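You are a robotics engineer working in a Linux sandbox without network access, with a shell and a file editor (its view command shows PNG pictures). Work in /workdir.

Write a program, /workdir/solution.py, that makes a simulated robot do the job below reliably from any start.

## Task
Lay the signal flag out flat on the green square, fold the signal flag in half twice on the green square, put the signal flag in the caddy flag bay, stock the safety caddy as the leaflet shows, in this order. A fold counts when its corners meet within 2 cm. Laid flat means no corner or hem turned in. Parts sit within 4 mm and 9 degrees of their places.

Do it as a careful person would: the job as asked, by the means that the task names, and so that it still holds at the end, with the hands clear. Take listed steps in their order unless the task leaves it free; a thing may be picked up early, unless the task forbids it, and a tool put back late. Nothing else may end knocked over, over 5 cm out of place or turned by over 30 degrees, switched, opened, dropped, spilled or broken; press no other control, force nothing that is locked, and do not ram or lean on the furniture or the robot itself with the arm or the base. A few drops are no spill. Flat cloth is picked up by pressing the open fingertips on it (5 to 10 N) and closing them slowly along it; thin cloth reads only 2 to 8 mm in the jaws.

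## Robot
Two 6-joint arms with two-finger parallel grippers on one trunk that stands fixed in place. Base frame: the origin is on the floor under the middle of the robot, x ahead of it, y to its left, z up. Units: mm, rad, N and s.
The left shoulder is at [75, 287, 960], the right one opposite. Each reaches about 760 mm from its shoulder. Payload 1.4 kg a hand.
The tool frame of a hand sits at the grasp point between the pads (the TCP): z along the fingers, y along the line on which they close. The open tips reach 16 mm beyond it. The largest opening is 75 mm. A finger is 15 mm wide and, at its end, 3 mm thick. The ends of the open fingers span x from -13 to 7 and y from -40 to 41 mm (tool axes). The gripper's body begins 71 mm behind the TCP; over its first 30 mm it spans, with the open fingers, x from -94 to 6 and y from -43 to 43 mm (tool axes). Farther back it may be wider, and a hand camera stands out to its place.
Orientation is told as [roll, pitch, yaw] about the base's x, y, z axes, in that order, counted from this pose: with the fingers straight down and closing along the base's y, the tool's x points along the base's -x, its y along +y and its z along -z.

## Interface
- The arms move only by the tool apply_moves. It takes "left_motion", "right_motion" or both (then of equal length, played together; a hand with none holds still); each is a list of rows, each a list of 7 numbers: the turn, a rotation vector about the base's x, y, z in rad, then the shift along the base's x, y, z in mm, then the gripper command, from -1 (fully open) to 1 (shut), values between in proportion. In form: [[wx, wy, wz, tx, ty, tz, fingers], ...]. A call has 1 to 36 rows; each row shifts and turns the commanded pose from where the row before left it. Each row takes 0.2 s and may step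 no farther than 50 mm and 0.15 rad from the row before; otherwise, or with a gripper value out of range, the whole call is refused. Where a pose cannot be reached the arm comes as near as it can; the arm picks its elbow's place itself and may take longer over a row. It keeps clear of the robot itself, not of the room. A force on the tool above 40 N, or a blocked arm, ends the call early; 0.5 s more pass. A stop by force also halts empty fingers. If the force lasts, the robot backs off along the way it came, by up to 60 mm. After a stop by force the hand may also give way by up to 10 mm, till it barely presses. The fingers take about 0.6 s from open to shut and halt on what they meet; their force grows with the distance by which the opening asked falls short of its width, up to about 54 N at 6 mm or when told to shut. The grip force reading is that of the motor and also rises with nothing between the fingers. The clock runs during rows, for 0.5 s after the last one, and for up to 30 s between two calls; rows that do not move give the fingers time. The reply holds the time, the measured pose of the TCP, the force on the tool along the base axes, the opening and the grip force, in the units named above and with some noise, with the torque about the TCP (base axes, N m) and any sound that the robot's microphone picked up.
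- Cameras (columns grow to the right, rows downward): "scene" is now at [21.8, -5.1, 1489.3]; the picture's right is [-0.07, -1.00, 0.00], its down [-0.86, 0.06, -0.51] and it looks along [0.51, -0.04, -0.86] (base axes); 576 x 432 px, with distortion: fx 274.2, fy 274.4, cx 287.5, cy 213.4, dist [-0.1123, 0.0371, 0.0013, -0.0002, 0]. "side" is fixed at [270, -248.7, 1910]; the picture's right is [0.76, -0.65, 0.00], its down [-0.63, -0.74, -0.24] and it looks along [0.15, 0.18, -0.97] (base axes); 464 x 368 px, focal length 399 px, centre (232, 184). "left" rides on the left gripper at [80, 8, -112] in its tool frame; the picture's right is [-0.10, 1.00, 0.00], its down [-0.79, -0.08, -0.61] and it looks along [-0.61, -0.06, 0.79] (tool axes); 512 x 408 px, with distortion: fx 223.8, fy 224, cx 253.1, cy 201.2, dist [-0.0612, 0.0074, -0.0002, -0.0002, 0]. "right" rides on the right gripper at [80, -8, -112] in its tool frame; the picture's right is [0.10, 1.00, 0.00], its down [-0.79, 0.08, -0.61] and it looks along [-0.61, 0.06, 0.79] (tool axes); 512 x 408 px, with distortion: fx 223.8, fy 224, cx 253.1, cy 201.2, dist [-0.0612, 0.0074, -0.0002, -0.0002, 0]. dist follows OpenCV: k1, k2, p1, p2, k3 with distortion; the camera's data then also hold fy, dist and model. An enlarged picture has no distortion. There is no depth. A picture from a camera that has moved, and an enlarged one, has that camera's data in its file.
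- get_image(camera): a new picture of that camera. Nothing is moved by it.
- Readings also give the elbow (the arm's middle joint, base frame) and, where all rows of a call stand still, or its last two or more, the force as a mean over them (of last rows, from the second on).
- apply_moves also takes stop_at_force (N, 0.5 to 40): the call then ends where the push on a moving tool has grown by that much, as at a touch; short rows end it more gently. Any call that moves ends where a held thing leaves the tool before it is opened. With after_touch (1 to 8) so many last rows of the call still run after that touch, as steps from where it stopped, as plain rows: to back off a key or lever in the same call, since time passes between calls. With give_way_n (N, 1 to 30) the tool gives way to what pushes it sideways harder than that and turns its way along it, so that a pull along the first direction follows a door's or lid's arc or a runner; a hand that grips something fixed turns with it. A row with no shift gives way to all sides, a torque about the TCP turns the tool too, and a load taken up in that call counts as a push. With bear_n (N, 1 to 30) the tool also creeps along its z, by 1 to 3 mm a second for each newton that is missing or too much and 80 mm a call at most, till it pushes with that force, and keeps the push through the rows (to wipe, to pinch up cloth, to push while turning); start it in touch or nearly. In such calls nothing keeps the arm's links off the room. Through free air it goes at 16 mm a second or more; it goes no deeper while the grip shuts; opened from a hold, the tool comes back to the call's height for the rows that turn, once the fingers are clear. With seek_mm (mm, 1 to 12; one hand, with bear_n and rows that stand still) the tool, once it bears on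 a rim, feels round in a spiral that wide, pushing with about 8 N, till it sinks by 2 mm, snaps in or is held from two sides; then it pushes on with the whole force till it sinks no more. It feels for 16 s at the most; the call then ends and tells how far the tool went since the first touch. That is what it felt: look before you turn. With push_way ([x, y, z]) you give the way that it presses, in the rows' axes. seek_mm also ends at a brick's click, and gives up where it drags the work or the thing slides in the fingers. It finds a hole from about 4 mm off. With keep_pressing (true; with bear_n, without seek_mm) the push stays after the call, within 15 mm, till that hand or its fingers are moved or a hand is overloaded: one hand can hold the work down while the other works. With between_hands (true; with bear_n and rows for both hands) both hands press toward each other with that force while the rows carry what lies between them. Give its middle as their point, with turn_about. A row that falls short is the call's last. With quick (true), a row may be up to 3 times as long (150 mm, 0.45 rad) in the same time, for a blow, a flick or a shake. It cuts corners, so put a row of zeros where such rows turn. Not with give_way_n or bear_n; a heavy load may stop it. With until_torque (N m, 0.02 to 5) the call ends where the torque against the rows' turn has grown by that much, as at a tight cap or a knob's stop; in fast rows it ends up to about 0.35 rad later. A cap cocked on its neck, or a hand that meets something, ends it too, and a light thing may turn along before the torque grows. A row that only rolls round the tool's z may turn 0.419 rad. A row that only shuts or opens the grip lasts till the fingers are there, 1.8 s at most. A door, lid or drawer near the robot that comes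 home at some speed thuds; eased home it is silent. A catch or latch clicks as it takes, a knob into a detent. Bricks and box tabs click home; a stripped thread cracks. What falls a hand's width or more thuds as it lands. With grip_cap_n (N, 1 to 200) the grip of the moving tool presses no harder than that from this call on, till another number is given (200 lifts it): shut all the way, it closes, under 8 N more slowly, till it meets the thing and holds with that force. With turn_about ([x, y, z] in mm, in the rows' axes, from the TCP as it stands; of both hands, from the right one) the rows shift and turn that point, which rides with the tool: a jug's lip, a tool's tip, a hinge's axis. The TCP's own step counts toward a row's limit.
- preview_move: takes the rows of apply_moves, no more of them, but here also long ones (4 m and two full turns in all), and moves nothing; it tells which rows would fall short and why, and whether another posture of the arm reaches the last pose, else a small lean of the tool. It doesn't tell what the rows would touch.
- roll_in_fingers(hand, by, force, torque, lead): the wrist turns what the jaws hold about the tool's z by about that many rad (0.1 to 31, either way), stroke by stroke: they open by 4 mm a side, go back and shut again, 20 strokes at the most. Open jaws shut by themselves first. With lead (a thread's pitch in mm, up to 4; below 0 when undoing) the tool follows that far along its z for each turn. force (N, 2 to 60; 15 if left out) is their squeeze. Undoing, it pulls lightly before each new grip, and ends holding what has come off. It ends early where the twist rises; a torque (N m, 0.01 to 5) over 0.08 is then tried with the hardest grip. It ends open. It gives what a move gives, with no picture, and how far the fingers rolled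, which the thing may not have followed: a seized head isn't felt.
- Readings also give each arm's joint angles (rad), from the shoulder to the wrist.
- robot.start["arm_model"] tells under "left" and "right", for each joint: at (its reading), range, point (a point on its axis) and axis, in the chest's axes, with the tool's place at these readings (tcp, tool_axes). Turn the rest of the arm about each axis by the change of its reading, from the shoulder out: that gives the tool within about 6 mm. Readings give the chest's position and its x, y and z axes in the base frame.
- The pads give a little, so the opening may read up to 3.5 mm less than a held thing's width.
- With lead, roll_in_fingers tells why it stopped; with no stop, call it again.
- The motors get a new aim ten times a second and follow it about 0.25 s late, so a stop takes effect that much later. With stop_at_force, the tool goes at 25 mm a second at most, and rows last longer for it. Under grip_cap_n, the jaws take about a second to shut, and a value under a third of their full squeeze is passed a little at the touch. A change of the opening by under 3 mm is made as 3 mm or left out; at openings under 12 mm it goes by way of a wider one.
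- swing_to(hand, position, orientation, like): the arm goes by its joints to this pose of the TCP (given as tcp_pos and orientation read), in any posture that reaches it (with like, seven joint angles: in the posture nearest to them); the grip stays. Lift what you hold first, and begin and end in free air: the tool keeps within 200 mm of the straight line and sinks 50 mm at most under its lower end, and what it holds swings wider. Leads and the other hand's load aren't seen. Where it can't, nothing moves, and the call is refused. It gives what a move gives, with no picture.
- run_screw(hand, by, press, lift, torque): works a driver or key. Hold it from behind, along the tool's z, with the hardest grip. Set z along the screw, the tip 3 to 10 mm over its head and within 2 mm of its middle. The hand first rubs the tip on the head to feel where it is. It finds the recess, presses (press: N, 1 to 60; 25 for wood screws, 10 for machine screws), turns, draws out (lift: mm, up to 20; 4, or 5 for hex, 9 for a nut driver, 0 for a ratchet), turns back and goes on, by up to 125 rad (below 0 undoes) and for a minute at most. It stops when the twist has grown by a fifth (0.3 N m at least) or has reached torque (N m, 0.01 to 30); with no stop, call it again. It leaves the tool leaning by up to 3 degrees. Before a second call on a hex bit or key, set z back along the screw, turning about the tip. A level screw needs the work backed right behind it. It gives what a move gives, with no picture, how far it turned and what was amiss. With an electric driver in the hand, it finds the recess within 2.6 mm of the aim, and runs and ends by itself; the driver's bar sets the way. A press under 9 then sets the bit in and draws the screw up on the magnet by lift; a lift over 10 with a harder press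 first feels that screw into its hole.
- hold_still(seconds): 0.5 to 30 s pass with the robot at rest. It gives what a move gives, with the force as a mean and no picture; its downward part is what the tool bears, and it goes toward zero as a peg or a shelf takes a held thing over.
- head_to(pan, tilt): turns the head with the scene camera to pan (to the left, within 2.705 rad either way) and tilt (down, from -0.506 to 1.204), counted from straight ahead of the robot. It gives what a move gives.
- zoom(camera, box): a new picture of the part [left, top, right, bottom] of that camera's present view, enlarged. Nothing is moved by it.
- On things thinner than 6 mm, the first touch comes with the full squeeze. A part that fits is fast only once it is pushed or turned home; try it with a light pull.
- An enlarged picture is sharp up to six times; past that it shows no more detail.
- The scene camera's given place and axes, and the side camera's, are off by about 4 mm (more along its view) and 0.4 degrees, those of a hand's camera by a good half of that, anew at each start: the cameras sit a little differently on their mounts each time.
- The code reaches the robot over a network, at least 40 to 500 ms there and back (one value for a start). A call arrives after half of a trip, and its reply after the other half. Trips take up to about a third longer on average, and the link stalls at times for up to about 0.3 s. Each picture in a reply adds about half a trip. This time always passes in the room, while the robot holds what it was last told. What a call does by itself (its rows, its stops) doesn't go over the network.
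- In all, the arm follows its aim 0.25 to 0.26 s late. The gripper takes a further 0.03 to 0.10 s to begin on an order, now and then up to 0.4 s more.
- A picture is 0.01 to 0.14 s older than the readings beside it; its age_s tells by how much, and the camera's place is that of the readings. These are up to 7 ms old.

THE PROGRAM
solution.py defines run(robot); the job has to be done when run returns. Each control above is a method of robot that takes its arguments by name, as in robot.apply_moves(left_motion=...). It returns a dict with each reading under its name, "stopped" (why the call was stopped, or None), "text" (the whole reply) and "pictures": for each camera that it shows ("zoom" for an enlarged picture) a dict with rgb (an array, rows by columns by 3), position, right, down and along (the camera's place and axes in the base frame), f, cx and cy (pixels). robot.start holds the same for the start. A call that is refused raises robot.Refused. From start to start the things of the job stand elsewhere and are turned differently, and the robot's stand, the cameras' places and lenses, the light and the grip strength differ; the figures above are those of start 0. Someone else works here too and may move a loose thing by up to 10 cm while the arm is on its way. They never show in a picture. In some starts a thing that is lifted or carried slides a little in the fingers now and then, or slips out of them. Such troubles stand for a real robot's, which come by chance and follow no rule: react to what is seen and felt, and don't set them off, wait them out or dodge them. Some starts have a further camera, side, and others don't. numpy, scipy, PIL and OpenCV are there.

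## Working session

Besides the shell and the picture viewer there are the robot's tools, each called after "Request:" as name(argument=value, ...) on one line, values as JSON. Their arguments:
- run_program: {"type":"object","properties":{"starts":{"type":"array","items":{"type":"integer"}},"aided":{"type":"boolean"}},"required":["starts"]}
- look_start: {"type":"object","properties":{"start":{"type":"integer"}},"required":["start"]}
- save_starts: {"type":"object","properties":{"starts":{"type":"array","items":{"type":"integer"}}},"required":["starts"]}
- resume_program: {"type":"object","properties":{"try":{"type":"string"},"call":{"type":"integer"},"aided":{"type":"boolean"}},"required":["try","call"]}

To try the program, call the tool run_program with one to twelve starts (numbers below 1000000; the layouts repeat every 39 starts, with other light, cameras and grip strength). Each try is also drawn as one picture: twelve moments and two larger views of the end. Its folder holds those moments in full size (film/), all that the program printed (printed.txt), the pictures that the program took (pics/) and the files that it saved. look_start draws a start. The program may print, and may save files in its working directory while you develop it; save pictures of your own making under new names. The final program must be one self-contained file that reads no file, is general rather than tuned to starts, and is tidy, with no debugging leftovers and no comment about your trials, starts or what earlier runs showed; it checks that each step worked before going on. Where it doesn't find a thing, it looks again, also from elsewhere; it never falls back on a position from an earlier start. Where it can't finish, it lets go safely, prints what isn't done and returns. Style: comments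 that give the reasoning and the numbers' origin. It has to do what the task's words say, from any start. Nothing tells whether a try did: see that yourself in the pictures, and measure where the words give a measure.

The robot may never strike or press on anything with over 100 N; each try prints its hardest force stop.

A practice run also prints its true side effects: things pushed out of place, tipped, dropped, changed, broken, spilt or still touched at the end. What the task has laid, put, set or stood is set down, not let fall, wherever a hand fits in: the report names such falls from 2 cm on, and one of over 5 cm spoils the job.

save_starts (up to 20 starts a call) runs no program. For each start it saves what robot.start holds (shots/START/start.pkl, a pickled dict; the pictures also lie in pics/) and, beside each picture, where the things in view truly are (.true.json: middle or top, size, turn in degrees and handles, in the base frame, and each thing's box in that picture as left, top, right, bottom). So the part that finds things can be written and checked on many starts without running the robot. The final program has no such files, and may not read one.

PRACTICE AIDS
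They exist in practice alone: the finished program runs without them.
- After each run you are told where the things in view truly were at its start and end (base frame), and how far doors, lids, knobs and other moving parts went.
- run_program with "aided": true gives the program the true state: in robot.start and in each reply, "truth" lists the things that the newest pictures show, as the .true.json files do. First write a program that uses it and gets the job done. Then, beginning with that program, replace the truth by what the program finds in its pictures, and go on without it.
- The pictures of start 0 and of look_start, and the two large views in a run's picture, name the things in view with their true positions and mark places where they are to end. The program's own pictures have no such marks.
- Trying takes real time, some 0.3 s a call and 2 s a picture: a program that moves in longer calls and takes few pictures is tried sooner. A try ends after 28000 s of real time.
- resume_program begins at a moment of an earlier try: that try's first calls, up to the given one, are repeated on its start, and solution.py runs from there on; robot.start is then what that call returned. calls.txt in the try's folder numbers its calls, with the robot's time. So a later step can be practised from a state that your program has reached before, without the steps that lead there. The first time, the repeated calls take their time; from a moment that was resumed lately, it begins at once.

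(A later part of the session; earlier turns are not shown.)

Request:
run_program(starts=[1,2,3], aided=true)

```text
start 1: the program ran to its end; ended at 486 s after 269 calls; force stops 1, the hardest at 92 N; side effects: none; picture: runs/127_start1/film.png
truly, at the start (base frame, mm): signal flag middle [489.0, 249.0, 743.0], its own corners [[344.0, 408.0, 740.0], [324.0, 111.0, 740.0], [559.0, 306.0, 741.0], [649.0, 409.0, 740.0]], 73% lying open; green square top [435.0, 265.0, 740.0], turned -90.0 degrees; caddy flag bay top [387.0, -85.0, 744.0], turned -90.0 degrees; signal horn middle [485.0, -509.0, 804.0], turned 178.0 degrees; flashlight middle [275.0, -406.0, 797.0], turned 103.0 degrees; spare plug tube middle [461.0, -387.0, 790.0], turned 80.0 degrees; shear pin tube middle [460.0, -247.0, 775.0], turned -164.0 degrees; large bung middle [327.0, -320.0, 782.0], turned -122.0 degrees; medium bung middle [579.0, -302.0, 776.0], turned 136.0 degrees; small bung middle [466.0, -294.0, 770.0], turned 91.0 degrees; patch tub middle [374.0, -451.0, 778.0], turned 118.0 degrees; safety caddy middle [450.0, -85.0, 760.0], turned -90.0 degrees
truly, at the end (base frame, mm): signal flag middle [489.0, 249.0, 743.0], its own corners [[344.0, 408.0, 740.0], [324.0, 111.0, 740.0], [559.0, 306.0, 741.0], [649.0, 409.0, 740.0]], 73% lying open; green square top [435.0, 265.0, 740.0], turned -90.0 degrees; caddy flag bay top [387.0, -85.0, 744.0], turned -90.0 degrees; signal horn middle [571.0, -5.0, 808.0], turned 166.0 degrees; flashlight middle [572.0, -68.0, 801.0], turned -174.0 degrees; spare plug tube middle [624.0, -107.0, 754.0], turned 180.0 degrees; shear pin tube middle [521.0, -171.0, 777.0], turned 146.0 degrees; large bung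 middle [514.0, -2.0, 786.0], turned -64.0 degrees; medium bung middle [514.0, -61.0, 780.0], turned 154.0 degrees; small bung middle [497.0, -120.0, 804.0], turned 114.0 degrees; patch tub middle [538.0, -346.0, 759.0], turned 99.0 degrees

start 2: the program ran to its end; ended at 266 s after 140 calls; force stops 0; side effects: none; picture: runs/127_start2/film.png
truly, at the start (base frame, mm): signal flag middle [428.0, 57.0, 743.0], its own corners [[264.0, 194.0, 740.0], [284.0, -101.0, 740.0], [491.0, 122.0, 741.0], [566.0, 237.0, 740.0]], 74% lying open; green square top [385.0, 65.0, 740.0], turned -90.0 degrees; caddy flag bay top [337.0, -285.0, 744.0], turned -90.0 degrees; signal horn middle [250.0, -458.0, 804.0], turned -14.0 degrees; flashlight middle [541.0, -605.0, 797.0], turned -105.0 degrees; spare plug tube middle [340.0, -595.0, 790.0], turned -40.0 degrees; shear pin tube middle [330.0, -531.0, 775.0], turned -87.0 degrees; large bung middle [409.0, -502.0, 782.0], turned 150.0 degrees; medium bung middle [264.0, -550.0, 776.0], turned -42.0 degrees; small bung middle [307.0, -648.0, 770.0], turned -138.0 degrees; patch tub middle [590.0, -459.0, 778.0], turned -33.0 degrees; safety caddy middle [400.0, -285.0, 760.0], turned -90.0 degrees
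truly, at the end (base frame, mm): signal flag middle [428.0, 57.0, 743.0], its own corners [[264.0, 194.0, 740.0], [284.0, -101.0, 740.0], [491.0, 122.0, 741.0], [566.0, 237.0, 740.0]], 74% lying open; green square top [385.0, 65.0, 740.0], turned -90.0 degrees; caddy flag bay top [337.0, -285.0, 744.0], turned -90.0 degrees; signal horn middle [520.0, -205.0, 808.0], turned 117.0 degrees; flashlight middle [521.0, -268.0, 801.0], turned -68.0 degrees; spare plug tube middle [340.0, -595.0, 790.0], turned -40.0 degrees; shear pin tube middle [503.0, -367.0, 809.0], turned -76.0 degrees; large bung middle [409.0, -502.0, 782.0], turned 150.0 degrees; medium bung middle [264.0, -550.0, 776.0], turned -42.0 degrees; small bung middle [307.0, -648.0, 770.0], turned -138.0 degrees; patch tub middle [590.0, -459.0, 778.0], turned -33.0 degrees

start 3: the program ran to its end; ended at 195 s after 85 calls; force stops 0; side effects: none; picture: runs/127_start3/film.png
truly, at the start (base frame, mm): signal flag middle [406.0, 226.0, 743.0], its own corners [[251.0, 374.0, 740.0], [252.0, 78.0, 740.0], [474.0, 287.0, 741.0], [555.0, 397.0, 740.0]], 74% lying open; green square top [385.0, 165.0, 740.0], turned -90.0 degrees; caddy flag bay top [337.0, -185.0, 744.0], turned -90.0 degrees; signal horn middle [493.0, -414.0, 804.0], turned 88.0 degrees; flashlight middle [448.0, -586.0, 797.0], turned -145.0 degrees; spare plug tube middle [548.0, -353.0, 790.0], turned 94.0 degrees; shear pin tube middle [284.0, -476.0, 775.0], turned -75.0 degrees; large bung middle [541.0, -500.0, 782.0], turned 78.0 degrees; medium bung middle [476.0, -497.0, 776.0], turned 87.0 degrees; small bung middle [401.0, -454.0, 770.0], turned -171.0 degrees; patch tub middle [411.0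, -380.0, 778.0], turned 134.0 degrees; safety caddy middle [400.0, -185.0, 760.0], turned -90.0 degrees
truly, at the end (base frame, mm): signal flag middle [406.0, 226.0, 743.0], its own corners [[251.0, 374.0, 740.0], [252.0, 78.0, 740.0], [474.0, 287.0, 741.0], [555.0, 397.0, 740.0]], 74% lying open; green square top [385.0, 165.0, 740.0], turned -90.0 degrees; caddy flag bay top [337.0, -185.0, 744.0], turned -90.0 degrees; signal horn middle [493.0, -414.0, 804.0], turned 88.0 degrees; flashlight middle [522.0, -166.0, 801.0], turned -93.0 degrees; spare plug tube middle [548.0, -353.0, 790.0], turned 94.0 degrees; shear pin tube middle [284.0, -476.0, 775.0], turned -75.0 degrees; large bung middle [541.0, -500.0, 782.0], turned 78.0 degrees; medium bung middle [476.0, -497.0, 776.0], turned 87.0 degrees; small bung middle [401.0, -454.0, 770.0], turned -171.0 degrees; patch tub middle [411.0, -380.0, 778.0], turned 134.0 degrees
```

```bash
cd /workdir; wc -l src/*.py dev/devhead.py; for n in 1 2 3; do echo "== $n"; grep -v sight runs/127_start$n/log.txt | cut -c1-220 | head -120; done
```

```text
    40 src/00_head.py
   286 src/10_geometry.py
   328 src/20_arm.py
   179 src/30_bench.py
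   119 src/40_flag.py
   441 src/50_cloth.py
   117 src/60_parts.py
   367 src/70_stock.py
   148 dev/devhead.py
  2025 total
== 1
  30 #25 start 1
  30 #25 MARK ready
  50 #31 found spare plug tube 0.92 [ 459.24 -390.23  740.  ] err [ 1.  -0.3  0. ] tilt 0
  50 #31 found shear pin tube 0.92 [ 458.29 -250.24  740.  ] err [ 0.2 -0.4  0. ] tilt 0
  50 #31 found patch tub 0.9 [ 372.9  -455.54  740.  ] err [ 2.  -2.2  0. ] tilt 0
  50 #31 found small bung 0.82 [ 461.94 -296.24  740.  ] err [-1.8  0.7  0. ] tilt 0
  50 #31 found large bung 0.81 [ 323.94 -321.19  740.  ] err [-0.7  0.9  0.5] tilt 0
  50 #31 found signal horn 0.81 [ 482.55 -512.23  740.  ] err [ 1.  -0.2  0. ] tilt 0
  50 #31 found medium bung 0.8 [ 575.94 -304.93  740.  ] err [-0.8  0.6  0. ] tilt 0
  50 #31 found flashlight 0.79 [ 271.25 -407.19  740.  ] err [-0.9  0.6  0. ] tilt 0
  74 #47 STOPPED stopped in row 15 (right hand): the force on the tool passed its limit at 92 N (the readings are from after the stop) (hand on the robot's body); the commanded pose is now the measured one
  89 #53 found spare plug tube 0.92 [ 459.24 -390.23  740.  ] err [ 1.  -0.3  0. ] tilt 0
  89 #53 found shear pin tube 0.92 [ 458.29 -250.24  740.  ] err [ 0.2 -0.4  0. ] tilt 0
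  89 #53 found patch tub 0.9 [ 370.9  -453.54  740.  ] err [ 0.  -0.2  0. ] tilt 0
  89 #53 found small bung 0.83 [ 461.94 -296.24  740.  ] err [-1.8  0.7  0. ] tilt 0
  89 #53 found large bung 0.82 [ 323.94 -321.19  740.  ] err [-0.7  0.9  0.5] tilt 0
  89 #53 found signal horn 0.8 [ 482.55 -512.23  740.  ] err [ 1.  -0.2  0. ] tilt 0
  89 #53 found medium bung 0.8 [ 575.94 -304.93  740.  ] err [-0.8  0.6  0. ] tilt 0
  89 #53 found flashlight 0.79 [ 271.25 -407.19  740.  ] err [-0.9  0.6  0. ] tilt 0
  91 #53 plan flashlight [ 34. -30.   0.] 78.0 60.0 6.74 7.0
  99 #56 refine 187 241 [-0.4   0.03 -0.  ] [ 1.22 -2.14 -1.24] [0.12 0.16 0.15]
  99 #56 confirm flashlight 0.74 [ 1.19 -7.04 -1.23] err [ 0.3 -6.  -1.2] tilt 0
 101 #56 plan flashlight [ 34. -30.   0.] 78.0 60.0 6.74 7.0
 105 #61 at grip [ 0.07  0.27 -0.58] [-0.12  0.37 -1.1 ]
 107 #62 gripped 39.4 [ 0.46 -0.43  0.29] [-0.31  0.67 -1.08]
 107 #62 carry at 95
 114 #65 held 0.44 0.45 [-1.94  0.81  1.51] [0. 0. 0.]
 114 #65 refine 93 253 [ 0.83  0.31 -0.  ] [ 0.62 -0.08  0.01] [0.18 0.06 0.09]
 114 #65 hole 163 163 [-0.44 -1.46 -0.    0.32] [0.07 0.06 0.   0.1 ] foot [-9.09 -2.8  36.76] [ 1.11 -0.84] true [-11.2  -4. ] z 39 tilt 1
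 119 #70 aligned 3.5 [0.44 0.4  4.88] [ 0.1  -0.32] [0.9 0.5 0.4]
 122 #71 sunk 29.01 [  0.8    0.07 -29.01] [-2.8 -1.  -0.3] False
 124 #73 SEATED flashlight
 124 #73 MARK flashlight
 126 #73 plan signal horn [ 48.  20. -50.] 65.33 64.0 6.83 6.56
 131 #76 refine 268 333 [-0.3  -0.39 -0.  ] [-5.19  0.12  3.2 ] [0.13 0.03 0.06]
 131 #76 confirm signal horn 0.65 [-6.25  1.28  3.2 ] err [-5.7  1.4  3.2] tilt 0
 133 #76 plan signal horn [ 48.  20. -50.] 65.33 64.0 6.83 6.56
 139 #81 at grip [-0.46 -0.65  0.49] [ 0.3   0.07 -0.53]
 141 #82 gripped 45.6 [-0.91  0.4   1.33] [ 0.33 -1.15  0.93]
 141 #82 carry at 145
 151 #85 held 0.47 0.48 [ 4.17 -1.61 -1.6 ] [0. 0. 0.]
 151 #85 refine 162 283 [-0.3  -0.79  0.  ] [-2.56  0.35  0.92] [0.2  0.05 0.06]
 151 #85 hole 171 182 [ 1.74 -2.91 -0.    2.9 ] [0.1  0.09 0.   0.08] foot [-7.01 -1.23 25.76] [0.89 0.99] true [-2.2 -1. ] z 25 tilt 3
 160 #93 aligned 2.5 [-1.29 -2.13 -1.09] [-0.97 -0.15] [2.5 4.  1. ]
 162 #94 STOPPED stopped in row 5 (right hand): the force on the tool changed by as much as was asked; the commanded pose now lies on the row's line, as far along as the tool got
 162 #94 sunk 1.98 [ 1.8  -3.52 -1.98] [-2.2 -1.7 -1.6] True
 163 #95 held 0.49 0.51 [ 1.39 -0.55  0.05] [0. 0. 0.]
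 163 #95 refine 150 282 [0.19 0.31 0.  ] [-2.22 -0.22  1.47] [0.17 0.05 0.06]
 163 #95 hole 139 145 [ 0.94 -2.91 -0.    1.67] [0.1  0.08 0.   0.07] foot [ 3.23 -3.69 -0.3 ] [-1.95 -0.22] true [ 3.8 -5. ] z 0 tilt 1
 176 #104 aligned 2.5 [-1.88 -0.34 -2.12] [ 0.47 -0.04] [2.4 1.5 0.7]
 179 #105 sunk 24.2 [ -3.13  -0.82 -24.2 ] [-0.7  0.6  0.3] False
 180 #106 sunk 29.26 [ -3.33  -0.11 -29.26] [0.2 0.4 0.1] False
 183 #108 SEATED signal horn
 183 #108 MARK signal horn
 185 #108 plan shear pin tube [20.  0.  0.] 47.33 40.4 7.0 7.0
 189 #111 refine 111 118 [-0.05 -0.21 -0.  ] [-1.67  0.08  1.63] [0.18 0.03 0.3 ]
 189 #111 confirm shear pin tube 0.85 [-0.04  0.05  1.63] err [ 0.1 -0.3  1.6] tilt 0
 191 #111 plan shear pin tube [20.  0.  0.] 47.33 40.4 7.0 7.0
 197 #116 at grip [ 0.9  -0.43 -0.31] [-0.66 -0.21 -1.79]
 199 #117 gripped 21.8 [-1.33 -0.15  0.7 ] [ 1.4   0.8  -0.41]
 199 #117 carry at 65
 204 #120 held 0.37 0.46 [ 10.77   3.86 -11.53] [ 2.09 -9.73 -0.02]
 204 #120 refine 33 118 [ 0.13 -2.22  0.  ] [-5.72  0.14  5.6 ] [0.51 0.07 0.51]
 204 #120 hole 83 83 [-0.21  1.04  0.    1.16] [0.12 0.06 0.   0.17] foot [ 9.81  2.85 26.94] [-12.42  -2.89] true [2.8 1.1] z 32 tilt 1
 206 #121 STOPPED out of reach
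 218 #128 aligned 2.5 [-5.77 -1.81 -1.94] [-4.55 -0.92] [ 5.1  1.  -0.4]
 220 #129 STOPPED stopped in row 6 (right hand): the force on the tool changed by as much as was asked; the commanded pose now lies on the row's line, as far along as the tool got
 220 #129 sunk 4.7 [-5.54 -1.82 -4.7 ] [-4.7 -1.4 -1.4] True
 222 #130 STOPPED stopped in row 4 (right hand): the force on the tool changed by as much as was asked; the commanded pose now lies on the row's line, as far along as the tool got
 222 #130 sunk 4.78 [-3.36 -0.73 -4.78] [-4.6 -1.  -0.2] True
 223 #131 held 0.44 0.59 [  8.95   1.91 -12.66] [  3.14 -14.49   0.02]
 223 #131 refine 44 117 [-1.35  0.54 -0.  ] [-2.19 -0.63  3.65] [0.32 0.03 0.47]
 223 #131 hole 45 47 [0.61 0.54 0.   1.53] [0.14 0.04 0.   0.13] foot [  2.3   -0.31 -14.48] [-19.25  -2.75] true [-5.2 -0.9] z 0 tilt 7
 225 #133 STOPPED out of reach
 230 #137 STOPPED out of reach
 233 #139 STOPPED out of reach
 234 #140 aligned 2.5 [-6.85 -2.88 -4.44] [-17.09  -2.26] [ 4.9  1.1 -0.4]
 236 #141 STOPPED stopped in row 8 (right hand): the force on the tool changed by as much as was asked; the commanded pose now lies on the row's line, as far along as the tool got
 236 #141 sunk 14.82 [ -7.54  -3.39 -14.82] [-3.1 -0.6  0.1] True
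 237 #142 STOPPED stopped in row 3 (right hand): the force on the tool changed by as much as was asked; the commanded pose now lies on the row's line, as far along as the tool got
 237 #142 sunk 13.14 [ -5.08  -2.53 -13.14] [-5.5 -0.2 -1. ] True
 238 #143 held 0.53 0.71 [ 19.99   3.59 -24.35] [  3.02 -14.51   0.37]
 238 #143 refine 10 36 [0.03 0.34 0.  ] [ 0.27 -0.13 -1.21] [1.61 0.5  0.78]
 238 #143 hole 37 51 [ 1.35 -0.88  0.    1.29] [0.11 0.03 0.   0.12] foot [ 14.65   2.42 -38.42] [-30.63  -5.17] true [-11.2  -0.9] z 1 tilt 9
 241 #145 STOPPED out of reach
 251 #152 aligned 2.5 [-8.13 -2.13  1.  ] [-28.89  -4.79] [5.4 0.7 0. ]
 253 #153 sunk 25.6 [ -5.83  -1.54 -25.6 ] [ 1.5  0.6 -0.1] False
 255 #155 SEATED shear pin tube
 255 #155 MARK shear pin tube
 257 #155 plan spare plug tube [34.  0. 40.] 50.0 44.4 7.0 6.65
 260 #158 refine 153 158 [-0.32 -0.31 -0.  ] [-2.1  -0.12  1.56] [0.19 0.04 0.17]
 260 #158 confirm spare plug tube 0.91 [-1.83 -0.4   1.56] err [-1.1 -0.5  1.6] tilt 0
 261 #158 plan spare plug tube [34.  0. 40.] 50.0 44.4 7.0 6.65
 266 #163 at grip [-0.04 -0.54 -1.58] [ 0.24  1.24 -0.09]
 268 #164 gripped 25.8 [-0.42  0.19  0.46] [ 1.26 -0.64 -1.62]
 268 #164 carry at 105
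 275 #167 held 0.2 0.3 [ 5.81 18.15 -9.73] [12.62 -7.79 -0.15]
 275 #167 refine 25 157 [-2.3   4.34 -0.  ] [ 6.49  1.11 -2.84] [1.5  0.12 0.63]
 275 #167 hole 140 148 [-1.68 -0.56 -0.    0.58] [0.06 0.15 0.   0.12] foot [ 2.75 16.47 18.65] [-6.57 -7.44] true [-5.2 -0.9] z 32 tilt 1
 285 #175 aligned 2.5 [-5.56 -0.83 -3.96] [ 0.19 -0.65] [ 5.4  1.3 -0.8]
 287 #176 STOPPED stopped in row 8 (right hand): the force on the tool changed by as much as was asked; the commanded pose now lies on the row's line, as far along as the tool got
 287 #176 sunk 14.51 [ -6.09  -1.14 -14.51] [-0.9  0.3  2.8] True
 288 #177 STOPPED stopped in row 3 (right hand): the force on the tool changed by as much as was asked; the commanded pose now lies on the row's line, as far along as the tool got
 288 #177 sunk 14.6 [ -6.21  -0.45 -14.6 ] [-3.7 -1.1 -0.4] True
 290 #179 SEATED spare plug tube
 290 #179 MARK spare plug tube
 292 #179 plan large bung [ 34. -20.   0.] 48.0 53.94 6.83 7.0
 295 #182 refine 122 180 [-0.31  0.1  -0.  ] [-0.42  0.81  0.53] [0.21 0.09 0.21]
 295 #182 confirm large bung 0.76 [-0.49 -3.92  0.54] err [-1.1 -2.8  1. ] tilt 0
 297 #182 plan large bung [ 34. -20.   0.] 48.0 53.94 6.83 7.0
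 301 #187 at grip [-1.77  0.27  0.57] [ 1.2   1.21 -0.17]
 302 #188 gripped 33.0 [-1.24 -0.02  2.3 ] [-1.07  0.26  0.22]
 302 #188 carry at 75
 307 #191 held 0.43 0.43 [-0.01 -0.01  1.5 ] [0. 0. 0.]
 307 #191 refine 87 185 [-0.5   0.12 -0.  ] [ 1.17  0.77 -0.68] [0.17 0.05 0.07]
 307 #191 hole 64 64 [-1.16 -1.05  0.   -0.11] [0.16 0.09 0.   0.16] foot [ 3.81  0.75 37.56] [-0.59  0.05] true [2.8 1. ] z 37 tilt 1
 312 #196 aligned 3.5 [ 0.27 -0.18  3.82] [0.68 0.6 ] [-0.2  0.   0.5]
 314 #197 sunk 28.32 [  0.09  -0.54 -28.32] [-0.6  0.   0.7] False
 317 #199 SEATED large bung
 317 #199 MARK large bung
== 2
  27 #25 start 2
  27 #25 MARK ready
  45 #31 found spare plug tube 0.88 [ 343.9  -593.34  740.  ] err [-0.1 -0.1  0. ] tilt 0
  45 #31 found shear pin tube 0.87 [ 333.66 -529.59  740.  ] err [-0.  -0.3  0. ] tilt 0
  45 #31 found patch tub 0.86 [ 593.17 -456.37  740.  ] err [-0.2 -0.3  0. ] tilt 0
  45 #31 found small bung 0.84 [ 310.15 -645.59  740.  ] err [-1.1  0.8  0. ] tilt 0
  45 #31 found signal horn 0.83 [ 253.17 -457.83  740.  ] err [-0.2 -1.2  0. ] tilt 0
  45 #31 found medium bung 0.82 [ 267.66 -549.83  740.  ] err [-0.1 -1.3  0. ] tilt 0
  45 #31 found flashlight 0.8 [ 543.9  -602.61  740.  ] err [-1.1 -0.3  0. ] tilt 0
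  45 #31 found large bung 0.76 [ 411.41 -499.1   740.  ] err [-1.1  0.8  0.5] tilt 0
  48 #31 plan flashlight [27.  0.  0.] 78.0 60.0 7.0 7.0
  56 #34 refine 188 231 [-0.2  -0.07  0.  ] [-0.12  0.43 -0.7 ] [0.15 0.08 0.19]
  56 #34 confirm flashlight 0.74 [ 4.44 -2.76 -0.7 ] err [ 3.3 -2.9 -0.7] tilt 0
  57 #34 plan flashlight [34.  0.  0.] 78.0 60.0 7.0 7.0
  62 #39 at grip [-0.29 -0.52 -0.17] [0.1  0.41 0.2 ]
  63 #40 gripped 38.8 [-2.12  1.52  0.95] [ 0.33 -1.02 -1.07]
  63 #40 carry at 105
  70 #43 held 0.42 0.42 [ 4.34  1.86 -1.56] [0. 0. 0.]
  70 #43 refine 92 253 [-0.59 -1.37 -0.  ] [-2.05 -0.34  0.99] [0.18 0.07 0.11]
  70 #43 hole 171 173 [3.71 0.5  0.   0.94] [0.07 0.04 0.   0.09] foot [-5.56 -0.62 31.08] [-0.7   0.48] true [-7.2 -1. ] z 34 tilt 1
  76 #48 aligned 3.5 [-0.64  0.36  3.29] [-0.07  0.46] [-1.  -1.2 -0.3]
  79 #49 sunk 26.51 [  0.51   0.5  -26.51] [0.  0.1 1.7] False
  81 #51 SEATED flashlight
  81 #51 MARK flashlight
  83 #51 plan signal horn [ 0.  0. 80.] 68.0 64.0 7.0 6.3
  88 #54 refine 241 258 [-0.33  0.05 -0.  ] [-1.33  0.88  4.04] [0.05 0.04 0.16]
  88 #54 confirm signal horn 0.83 [ 0.11 -0.98  4.04] err [-0.  -1.8  4. ] tilt 0
  90 #54 plan signal horn [ 0.  0. 80.] 68.0 64.0 7.0 6.3
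  96 #59 at grip [-0.05  0.21 -0.06] [0.19 0.12 0.19]
  98 #60 gripped 45.3 [-0.76  1.11  1.77] [-0.05  0.52 -0.47]
  98 #60 carry at 145
 106 #63 held 0.44 0.47 [-1.46 -1.53 -1.5 ] [0. 0. 0.]
 106 #63 refine 159 319 [-0.31 -0.42 -0.  ] [ 0.19 -0.51 -0.04] [0.12 0.03 0.23]
 107 #63 hole 89 89 [-2.05 -1.12  0.    0.43] [0.06 0.13 0.   0.22] foot [-4.1   1.79 29.49] [-0.03 -0.9 ] true [-4.2  3. ] z 27 tilt 0
 114 #70 aligned 2.5 [ 0.12 -0.03  2.97] [-0.06 -0.23] [-0.2 -0.5 -2.3]
 117 #71 sunk 21.87 [ -0.34  -1.24 -21.87] [-0.7 -0.3 -0.7] False
 118 #72 sunk 27.99 [ -0.49  -1.79 -27.99] [-2.6 -1.5  0.6] False
 121 #74 SEATED signal horn
 121 #74 MARK signal horn
 123 #74 plan shear pin tube [10. 20.  0.] 47.33 40.4 6.83 7.0
 129 #77 refine 103 118 [-0.25 -0.27 -0.  ] [-0.93 -0.47  2.28] [0.16 0.05 0.34]
 129 #77 confirm shear pin tube 0.71 [ 2.24 -0.62  2.29] err [ 2.  -0.8  2.3] tilt 0
 132 #77 plan shear pin tube [10. 20.  0.] 47.33 40.4 6.83 7.0
 138 #82 at grip [0.76 0.16 0.16] [-0.25  0.21  0.15]
 140 #83 gripped 21.7 [-1.69  1.41  0.9 ] [ 0.76 -0.84 -0.86]
 140 #83 carry at 115
 147 #86 held 0.36 0.5 [  9.29   0.45 -13.62] [ -1.97 -14.7   -0.2 ]
 147 #86 refine 29 118 [ 0.65 -0.63  0.  ] [-3.78 -0.82  5.82] [0.32 0.05 0.44]
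 147 #86 hole 72 83 [ 1.43 -0.51  0.    0.3 ] [0.1  0.04 0.   0.17] foot [ 6.16  1.54 26.06] [-15.77   0.75] true [0.8 2.1] z 32 tilt 1
 148 #87 STOPPED out of reach
 158 #94 aligned 2.5 [-4.18  0.17 -1.9 ] [-6.53  0.58] [ 6.  -0.9 -0.9]
 160 #95 STOPPED stopped in row 6 (right hand): the force on the tool changed by as much as was asked; the commanded pose now lies on the row's line, as far along as the tool got
 160 #95 sunk 5.29 [-4.87  0.83 -5.29] [-5.7  0.3 -0.3] True
 161 #96 STOPPED stopped in row 4 (right hand): the force on the tool changed by as much as was asked; the commanded pose now lies on the row's line, as far along as the tool got
 161 #96 sunk 5.88 [-5.83  1.64 -5.88] [-3.8  0.3 -0.3] True
 162 #97 held 0.48 0.71 [ 10.96  -1.3  -23.66] [ -1.95 -14.7   -0.11]
 162 #97 refine 77 109 [-0.32  0.08 -0.  ] [-2.1  -0.32  5.6 ] [0.12 0.03 0.43]
 162 #97 hole 26 30 [ 0.57  0.95  0.   -0.3 ] [0.21 0.04 0.   0.18] foot [  3.17  -1.3  -23.65] [-20.86   2.68] true [-3.2  0.1] z -2 tilt 9
 165 #99 STOPPED out of reach
 168 #101 STOPPED out of reach
 170 #103 aligned 3.5 [0.34 0.22 4.77] [-19.6   2.5] [-2.7  0.8 -0.6]
 172 #104 STOPPED stopped in row 8 (right hand): the force on the tool changed by as much as was asked; the commanded pose now lies on the row's line, as far along as the tool got
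 172 #104 sunk 14.3 [ -4.65   1.38 -14.3 ] [-2.3  0.6 -1.2] True
 174 #105 STOPPED stopped in row 6 (right hand): the force on the tool changed by as much as was asked; the commanded pose now lies on the row's line, as far along as the tool got
 174 #105 sunk 22.85 [ -9.34   1.91 -22.85] [ 1.7 -1.1 -0.1] True
 177 #107 SEATED shear pin tube
 177 #107 MARK shear pin tube
 179 #107 plan spare plug tube [ 10.   0. -60.] 50.0 44.4 7.0 6.48
 184 #110 confirm spare plug tube 0.46 [0. 0. 0.] err [-0.1 -0.1  0. ] tilt 0
 184 #110 LOST spare plug tube
 194 #114 found spare plug tube 0.9 [ 345.9  -595.34  740.  ] err [ 1.9 -2.1  0. ] tilt 0
 194 #114 found small bung 0.84 [ 310.15 -645.59  740.  ] err [-1.1  0.8  0. ] tilt 0
 194 #114 found patch tub 0.84 [ 593.17 -456.37  740.  ] err [-0.2 -0.3  0. ] tilt 0
 194 #114 found medium bung 0.81 [ 267.66 -549.83  740.  ] err [-0.1 -1.3  0. ] tilt 0
 194 #114 found large bung 0.75 [ 411.41 -499.1   740.  ] err [-1.1  0.8  0.5] tilt 0
 195 #114 plan spare plug tube [ 10.   0. -60.] 50.0 44.4 7.0 6.48
 203 #117 confirm spare plug tube 0.47 [0. 0. 0.] err [ 1.9 -2.1  0. ] tilt 0
 203 #117 LOST spare plug tube
 212 #121 found spare plug tube 0.9 [ 345.9  -595.34  740.  ] err [ 1.9 -2.1  0. ] tilt 0
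 212 #121 found patch tub 0.89 [ 593.17 -456.37  740.  ] err [-0.2 -0.3  0. ] tilt 0
 212 #121 found small bung 0.84 [ 310.15 -645.59  740.  ] err [-1.1  0.8  0. ] tilt 0
 212 #121 found medium bung 0.81 [ 265.66 -547.83  740.  ] err [-2.1  0.7  0. ] tilt 0
 212 #121 found large bung 0.75 [ 411.41 -499.1   740.  ] err [-1.1  0.8  0.5] tilt 0
 214 #121 plan spare plug tube [ 10.   0. -60.] 50.0 44.4 7.0 6.48
 220 #124 confirm spare plug tube 0.44 [0. 0. 0.] err [ 1.9 -2.1  0. ] tilt 0
 220 #124 LOST spare plug tube
 228 #128 found spare plug tube 0.9 [ 345.9  -595.34  740.  ] err [ 1.9 -2.1  0. ] tilt 0
 228 #128 found patch tub 0.86 [ 593.17 -456.37  740.  ] err [-0.2 -0.3  0. ] tilt 0
 228 #128 found small bung 0.84 [ 310.15 -645.59  740.  ] err [-1.1  0.8  0. ] tilt 0
 228 #128 found medium bung 0.82 [ 267.66 -549.83  740.  ] err [-0.1 -1.3  0. ] tilt 0
 228 #128 found large bung 0.76 [ 411.41 -499.1   740.  ] err [-1.1  0.8  0.5] tilt 0
 230 #128 plan spare plug tube [ 10.   0. -60.] 50.0 44.4 7.0 6.48
 235 #131 confirm spare plug tube 0.45 [0. 0. 0.] err [ 1.9 -2.1  0. ] tilt 0
 235 #131 LOST spare plug tube
 244 #135 found spare plug tube 0.9 [ 345.9  -595.34  740.  ] err [ 1.9 -2.1  0. ] tilt 0
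 244 #135 found patch tub 0.89 [ 593.17 -456.37  740.  ] err [-0.2 -0.3  0. ] tilt 0
 244 #135 found small bung 0.84 [ 310.15 -645.59  740.  ] err [-1.1  0.8  0. ] tilt 0
 244 #135 found medium bung 0.82 [ 267.66 -549.83  740.  ] err [-0.1 -1.3  0. ] tilt 0
 244 #135 found large bung 0.76 [ 411.41 -499.1   740.  ] err [-1.1  0.8  0.5] tilt 0
 246 #135 plan spare plug tube [ 10.   0. -60.] 50.0 44.4 7.0 6.48
 251 #138 confirm spare plug tube 0.42 [0. 0. 0.] err [ 1.9 -2.1  0. ] tilt 0
 251 #138 LOST spare plug tube
 251 #138 FAILED the spare plug tube could not be put in
== 3
  30 #25 start 3
  30 #25 MARK ready
  50 #31 found shear pin tube 0.92 [ 284.16 -480.94  740.  ] err [-3.8 -1.3  0. ] tilt 0
  50 #31 found spare plug tube 0.92 [ 549.89 -358.4   740.  ] err [-1.9 -2.3  0. ] tilt 0
  50 #31 found patch tub 0.89 [ 412.02 -386.67  740.  ] err [-2.8 -3.3  0. ] tilt 0
  50 #31 found small bung 0.83 [ 402.16 -458.81  740.  ] err [-2.8 -1.4  0. ] tilt 0
  50 #31 found signal horn 0.81 [ 496.02 -420.54  740.  ] err [-0.9 -3.3  0. ] tilt 0
  50 #31 found flashlight 0.8 [ 450.43 -590.67  740.  ] err [-1.8 -1.4  0. ] tilt 0
  50 #31 found medium bung 0.76 [ 476.29 -500.54  740.  ] err [-3.8 -0.3  0. ] tilt 0
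  50 #31 found large bung 0.75 [ 540.29 -502.4   740.  ] err [-4.8  0.7  0.5] tilt 0
  52 #31 plan flashlight [20.  0.  0.] 78.0 60.0 7.0 7.0
  60 #34 refine 136 214 [-0.09 -0.18  0.  ] [ 1.16 -0.43 -2.36] [0.12 0.07 0.17]
  60 #34 confirm flashlight 0.71 [ 5.84 -0.52 -2.36] err [ 3.9 -1.8 -2.4] tilt 0
  62 #34 plan flashlight [20.  0.  0.] 78.0 60.0 7.0 7.0
  67 #39 at grip [ 0.24 -0.12 -0.03] [-0.14  0.27  0.2 ]
  69 #40 gripped 39.0 [-1.69  1.44  1.43] [ 0.35 -0.22 -0.63]
  69 #40 carry at 155
  76 #43 held 0.41 0.41 [-1.43 -0.42  1.51] [0. 0. 0.]
  76 #43 refine 116 239 [ 0.17 -1.22  0.  ] [-0.6   0.37  0.74] [0.11 0.05 0.09]
  77 #43 hole 189 189 [ 0.89  1.61  0.   -0.37] [0.06 0.04 0.   0.09] foot [-4.14 -0.66 37.02] [-0.77 -0.56] true [-3.2 -1. ] z 37 tilt 0
  83 #49 aligned 3 [-0.26  0.25  3.18] [ 0.09 -0.22] [ 1.8  0.7 -0.5]
  86 #50 sunk 25.31 [  0.22  -0.65 -25.31] [-0.4 -0.4 -0.3] False
  88 #52 SEATED flashlight
  88 #52 MARK flashlight
  91 #52 plan signal horn [ 48.   0. -50.] 60.0 64.0 7.0 6.56
  95 #55 confirm signal horn 0.47 [0. 0. 0.] err [-0.9 -3.3  0. ] tilt 0
  95 #55 LOST signal horn
 108 #59 found shear pin tube 0.92 [ 284.16 -480.94  740.  ] err [-3.8 -1.3  0. ] tilt 0
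 108 #59 found spare plug tube 0.92 [ 549.89 -358.4   740.  ] err [-1.9 -2.3  0. ] tilt 0
 108 #59 found patch tub 0.89 [ 412.02 -386.67  740.  ] err [-2.8 -3.3  0. ] tilt 0
 108 #59 found small bung 0.84 [ 402.16 -458.81  740.  ] err [-2.8 -1.4  0. ] tilt 0
 108 #59 found signal horn 0.81 [ 496.02 -420.54  740.  ] err [-0.9 -3.3  0. ] tilt 0
 108 #59 found medium bung 0.77 [ 476.29 -500.54  740.  ] err [-3.8 -0.3  0. ] tilt 0
 108 #59 found large bung 0.74 [ 540.29 -502.4   740.  ] err [-4.8  0.7  0.5] tilt 0
 110 #59 plan signal horn [ 48.   0. -50.] 60.0 64.0 7.0 6.56
 117 #62 confirm signal horn 0.5 [0. 0. 0.] err [-0.9 -3.3  0. ] tilt 0
 117 #62 LOST signal horn
 130 #66 found shear pin tube 0.92 [ 284.16 -480.94  740.  ] err [-3.8 -1.3  0. ] tilt 0
 130 #66 found spare plug tube 0.92 [ 549.89 -358.4   740.  ] err [-1.9 -2.3  0. ] tilt 0
 130 #66 found patch tub 0.89 [ 412.02 -386.67  740.  ] err [-2.8 -3.3  0. ] tilt 0
 130 #66 found small bung 0.84 [ 402.16 -458.81  740.  ] err [-2.8 -1.4  0. ] tilt 0
 130 #66 found signal horn 0.81 [ 496.02 -420.54  740.  ] err [-0.9 -3.3  0. ] tilt 0
 130 #66 found medium bung 0.77 [ 476.29 -500.54  740.  ] err [-3.8 -0.3  0. ] tilt 0
 130 #66 found large bung 0.74 [ 540.29 -502.4   740.  ] err [-4.8  0.7  0.5] tilt 0
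 132 #66 plan signal horn [ 48.   0. -50.] 60.0 64.0 7.0 6.56
 140 #69 confirm signal horn 0.49 [0. 0. 0.] err [-0.9 -3.3  0. ] tilt 0
 140 #69 LOST signal horn
 154 #73 found spare plug tube 0.92 [ 549.89 -358.4   740.  ] err [-1.9 -2.3  0. ] tilt 0
 154 #73 found shear pin tube 0.92 [ 286.16 -480.94  740.  ] err [-1.8 -1.3  0. ] tilt 0
 154 #73 found patch tub 0.89 [ 412.02 -386.67  740.  ] err [-2.8 -3.3  0. ] tilt 0
 154 #73 found small bung 0.84 [ 402.16 -458.81  740.  ] err [-2.8 -1.4  0. ] tilt 0
 154 #73 found signal horn 0.81 [ 496.02 -420.54  740.  ] err [-0.9 -3.3  0. ] tilt 0
 154 #73 found medium bung 0.77 [ 476.29 -500.54  740.  ] err [-3.8 -0.3  0. ] tilt 0
 154 #73 found large bung 0.75 [ 540.29 -502.4   740.  ] err [-4.8  0.7  0.5] tilt 0
 156 #73 plan signal horn [ 48.   0. -50.] 60.0 64.0 7.0 6.56
 167 #76 confirm signal horn 0.49 [0. 0. 0.] err [-0.9 -3.3  0. ] tilt 0
 167 #76 LOST signal horn
 180 #80 found shear pin tube 0.92 [ 284.16 -480.94  740.  ] err [-3.8 -1.3  0. ] tilt 0
 180 #80 found spare plug tube 0.92 [ 549.89 -358.4   740.  ] err [-1.9 -2.3  0. ] tilt 0
 180 #80 found patch tub 0.89 [ 412.02 -386.67  740.  ] err [-2.8 -3.3  0. ] tilt 0
 180 #80 found small bung 0.83 [ 402.16 -458.81  740.  ] err [-2.8 -1.4  0. ] tilt 0
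 180 #80 found signal horn 0.81 [ 496.02 -420.54  740.  ] err [-0.9 -3.3  0. ] tilt 0
 180 #80 found medium bung 0.77 [ 476.29 -500.54  740.  ] err [-3.8 -0.3  0. ] tilt 0
 180 #80 found large bung 0.74 [ 540.29 -502.4   740.  ] err [-4.8  0.7  0.5] tilt 0
 182 #80 plan signal horn [ 48.   0. -50.] 60.0 64.0 7.0 6.56
 191 #83 confirm signal horn 0.48 [0. 0. 0.] err [-0.9 -3.3  0. ] tilt 0
 191 #83 LOST signal horn
 191 #83 FAILED the signal horn could not be put in
```

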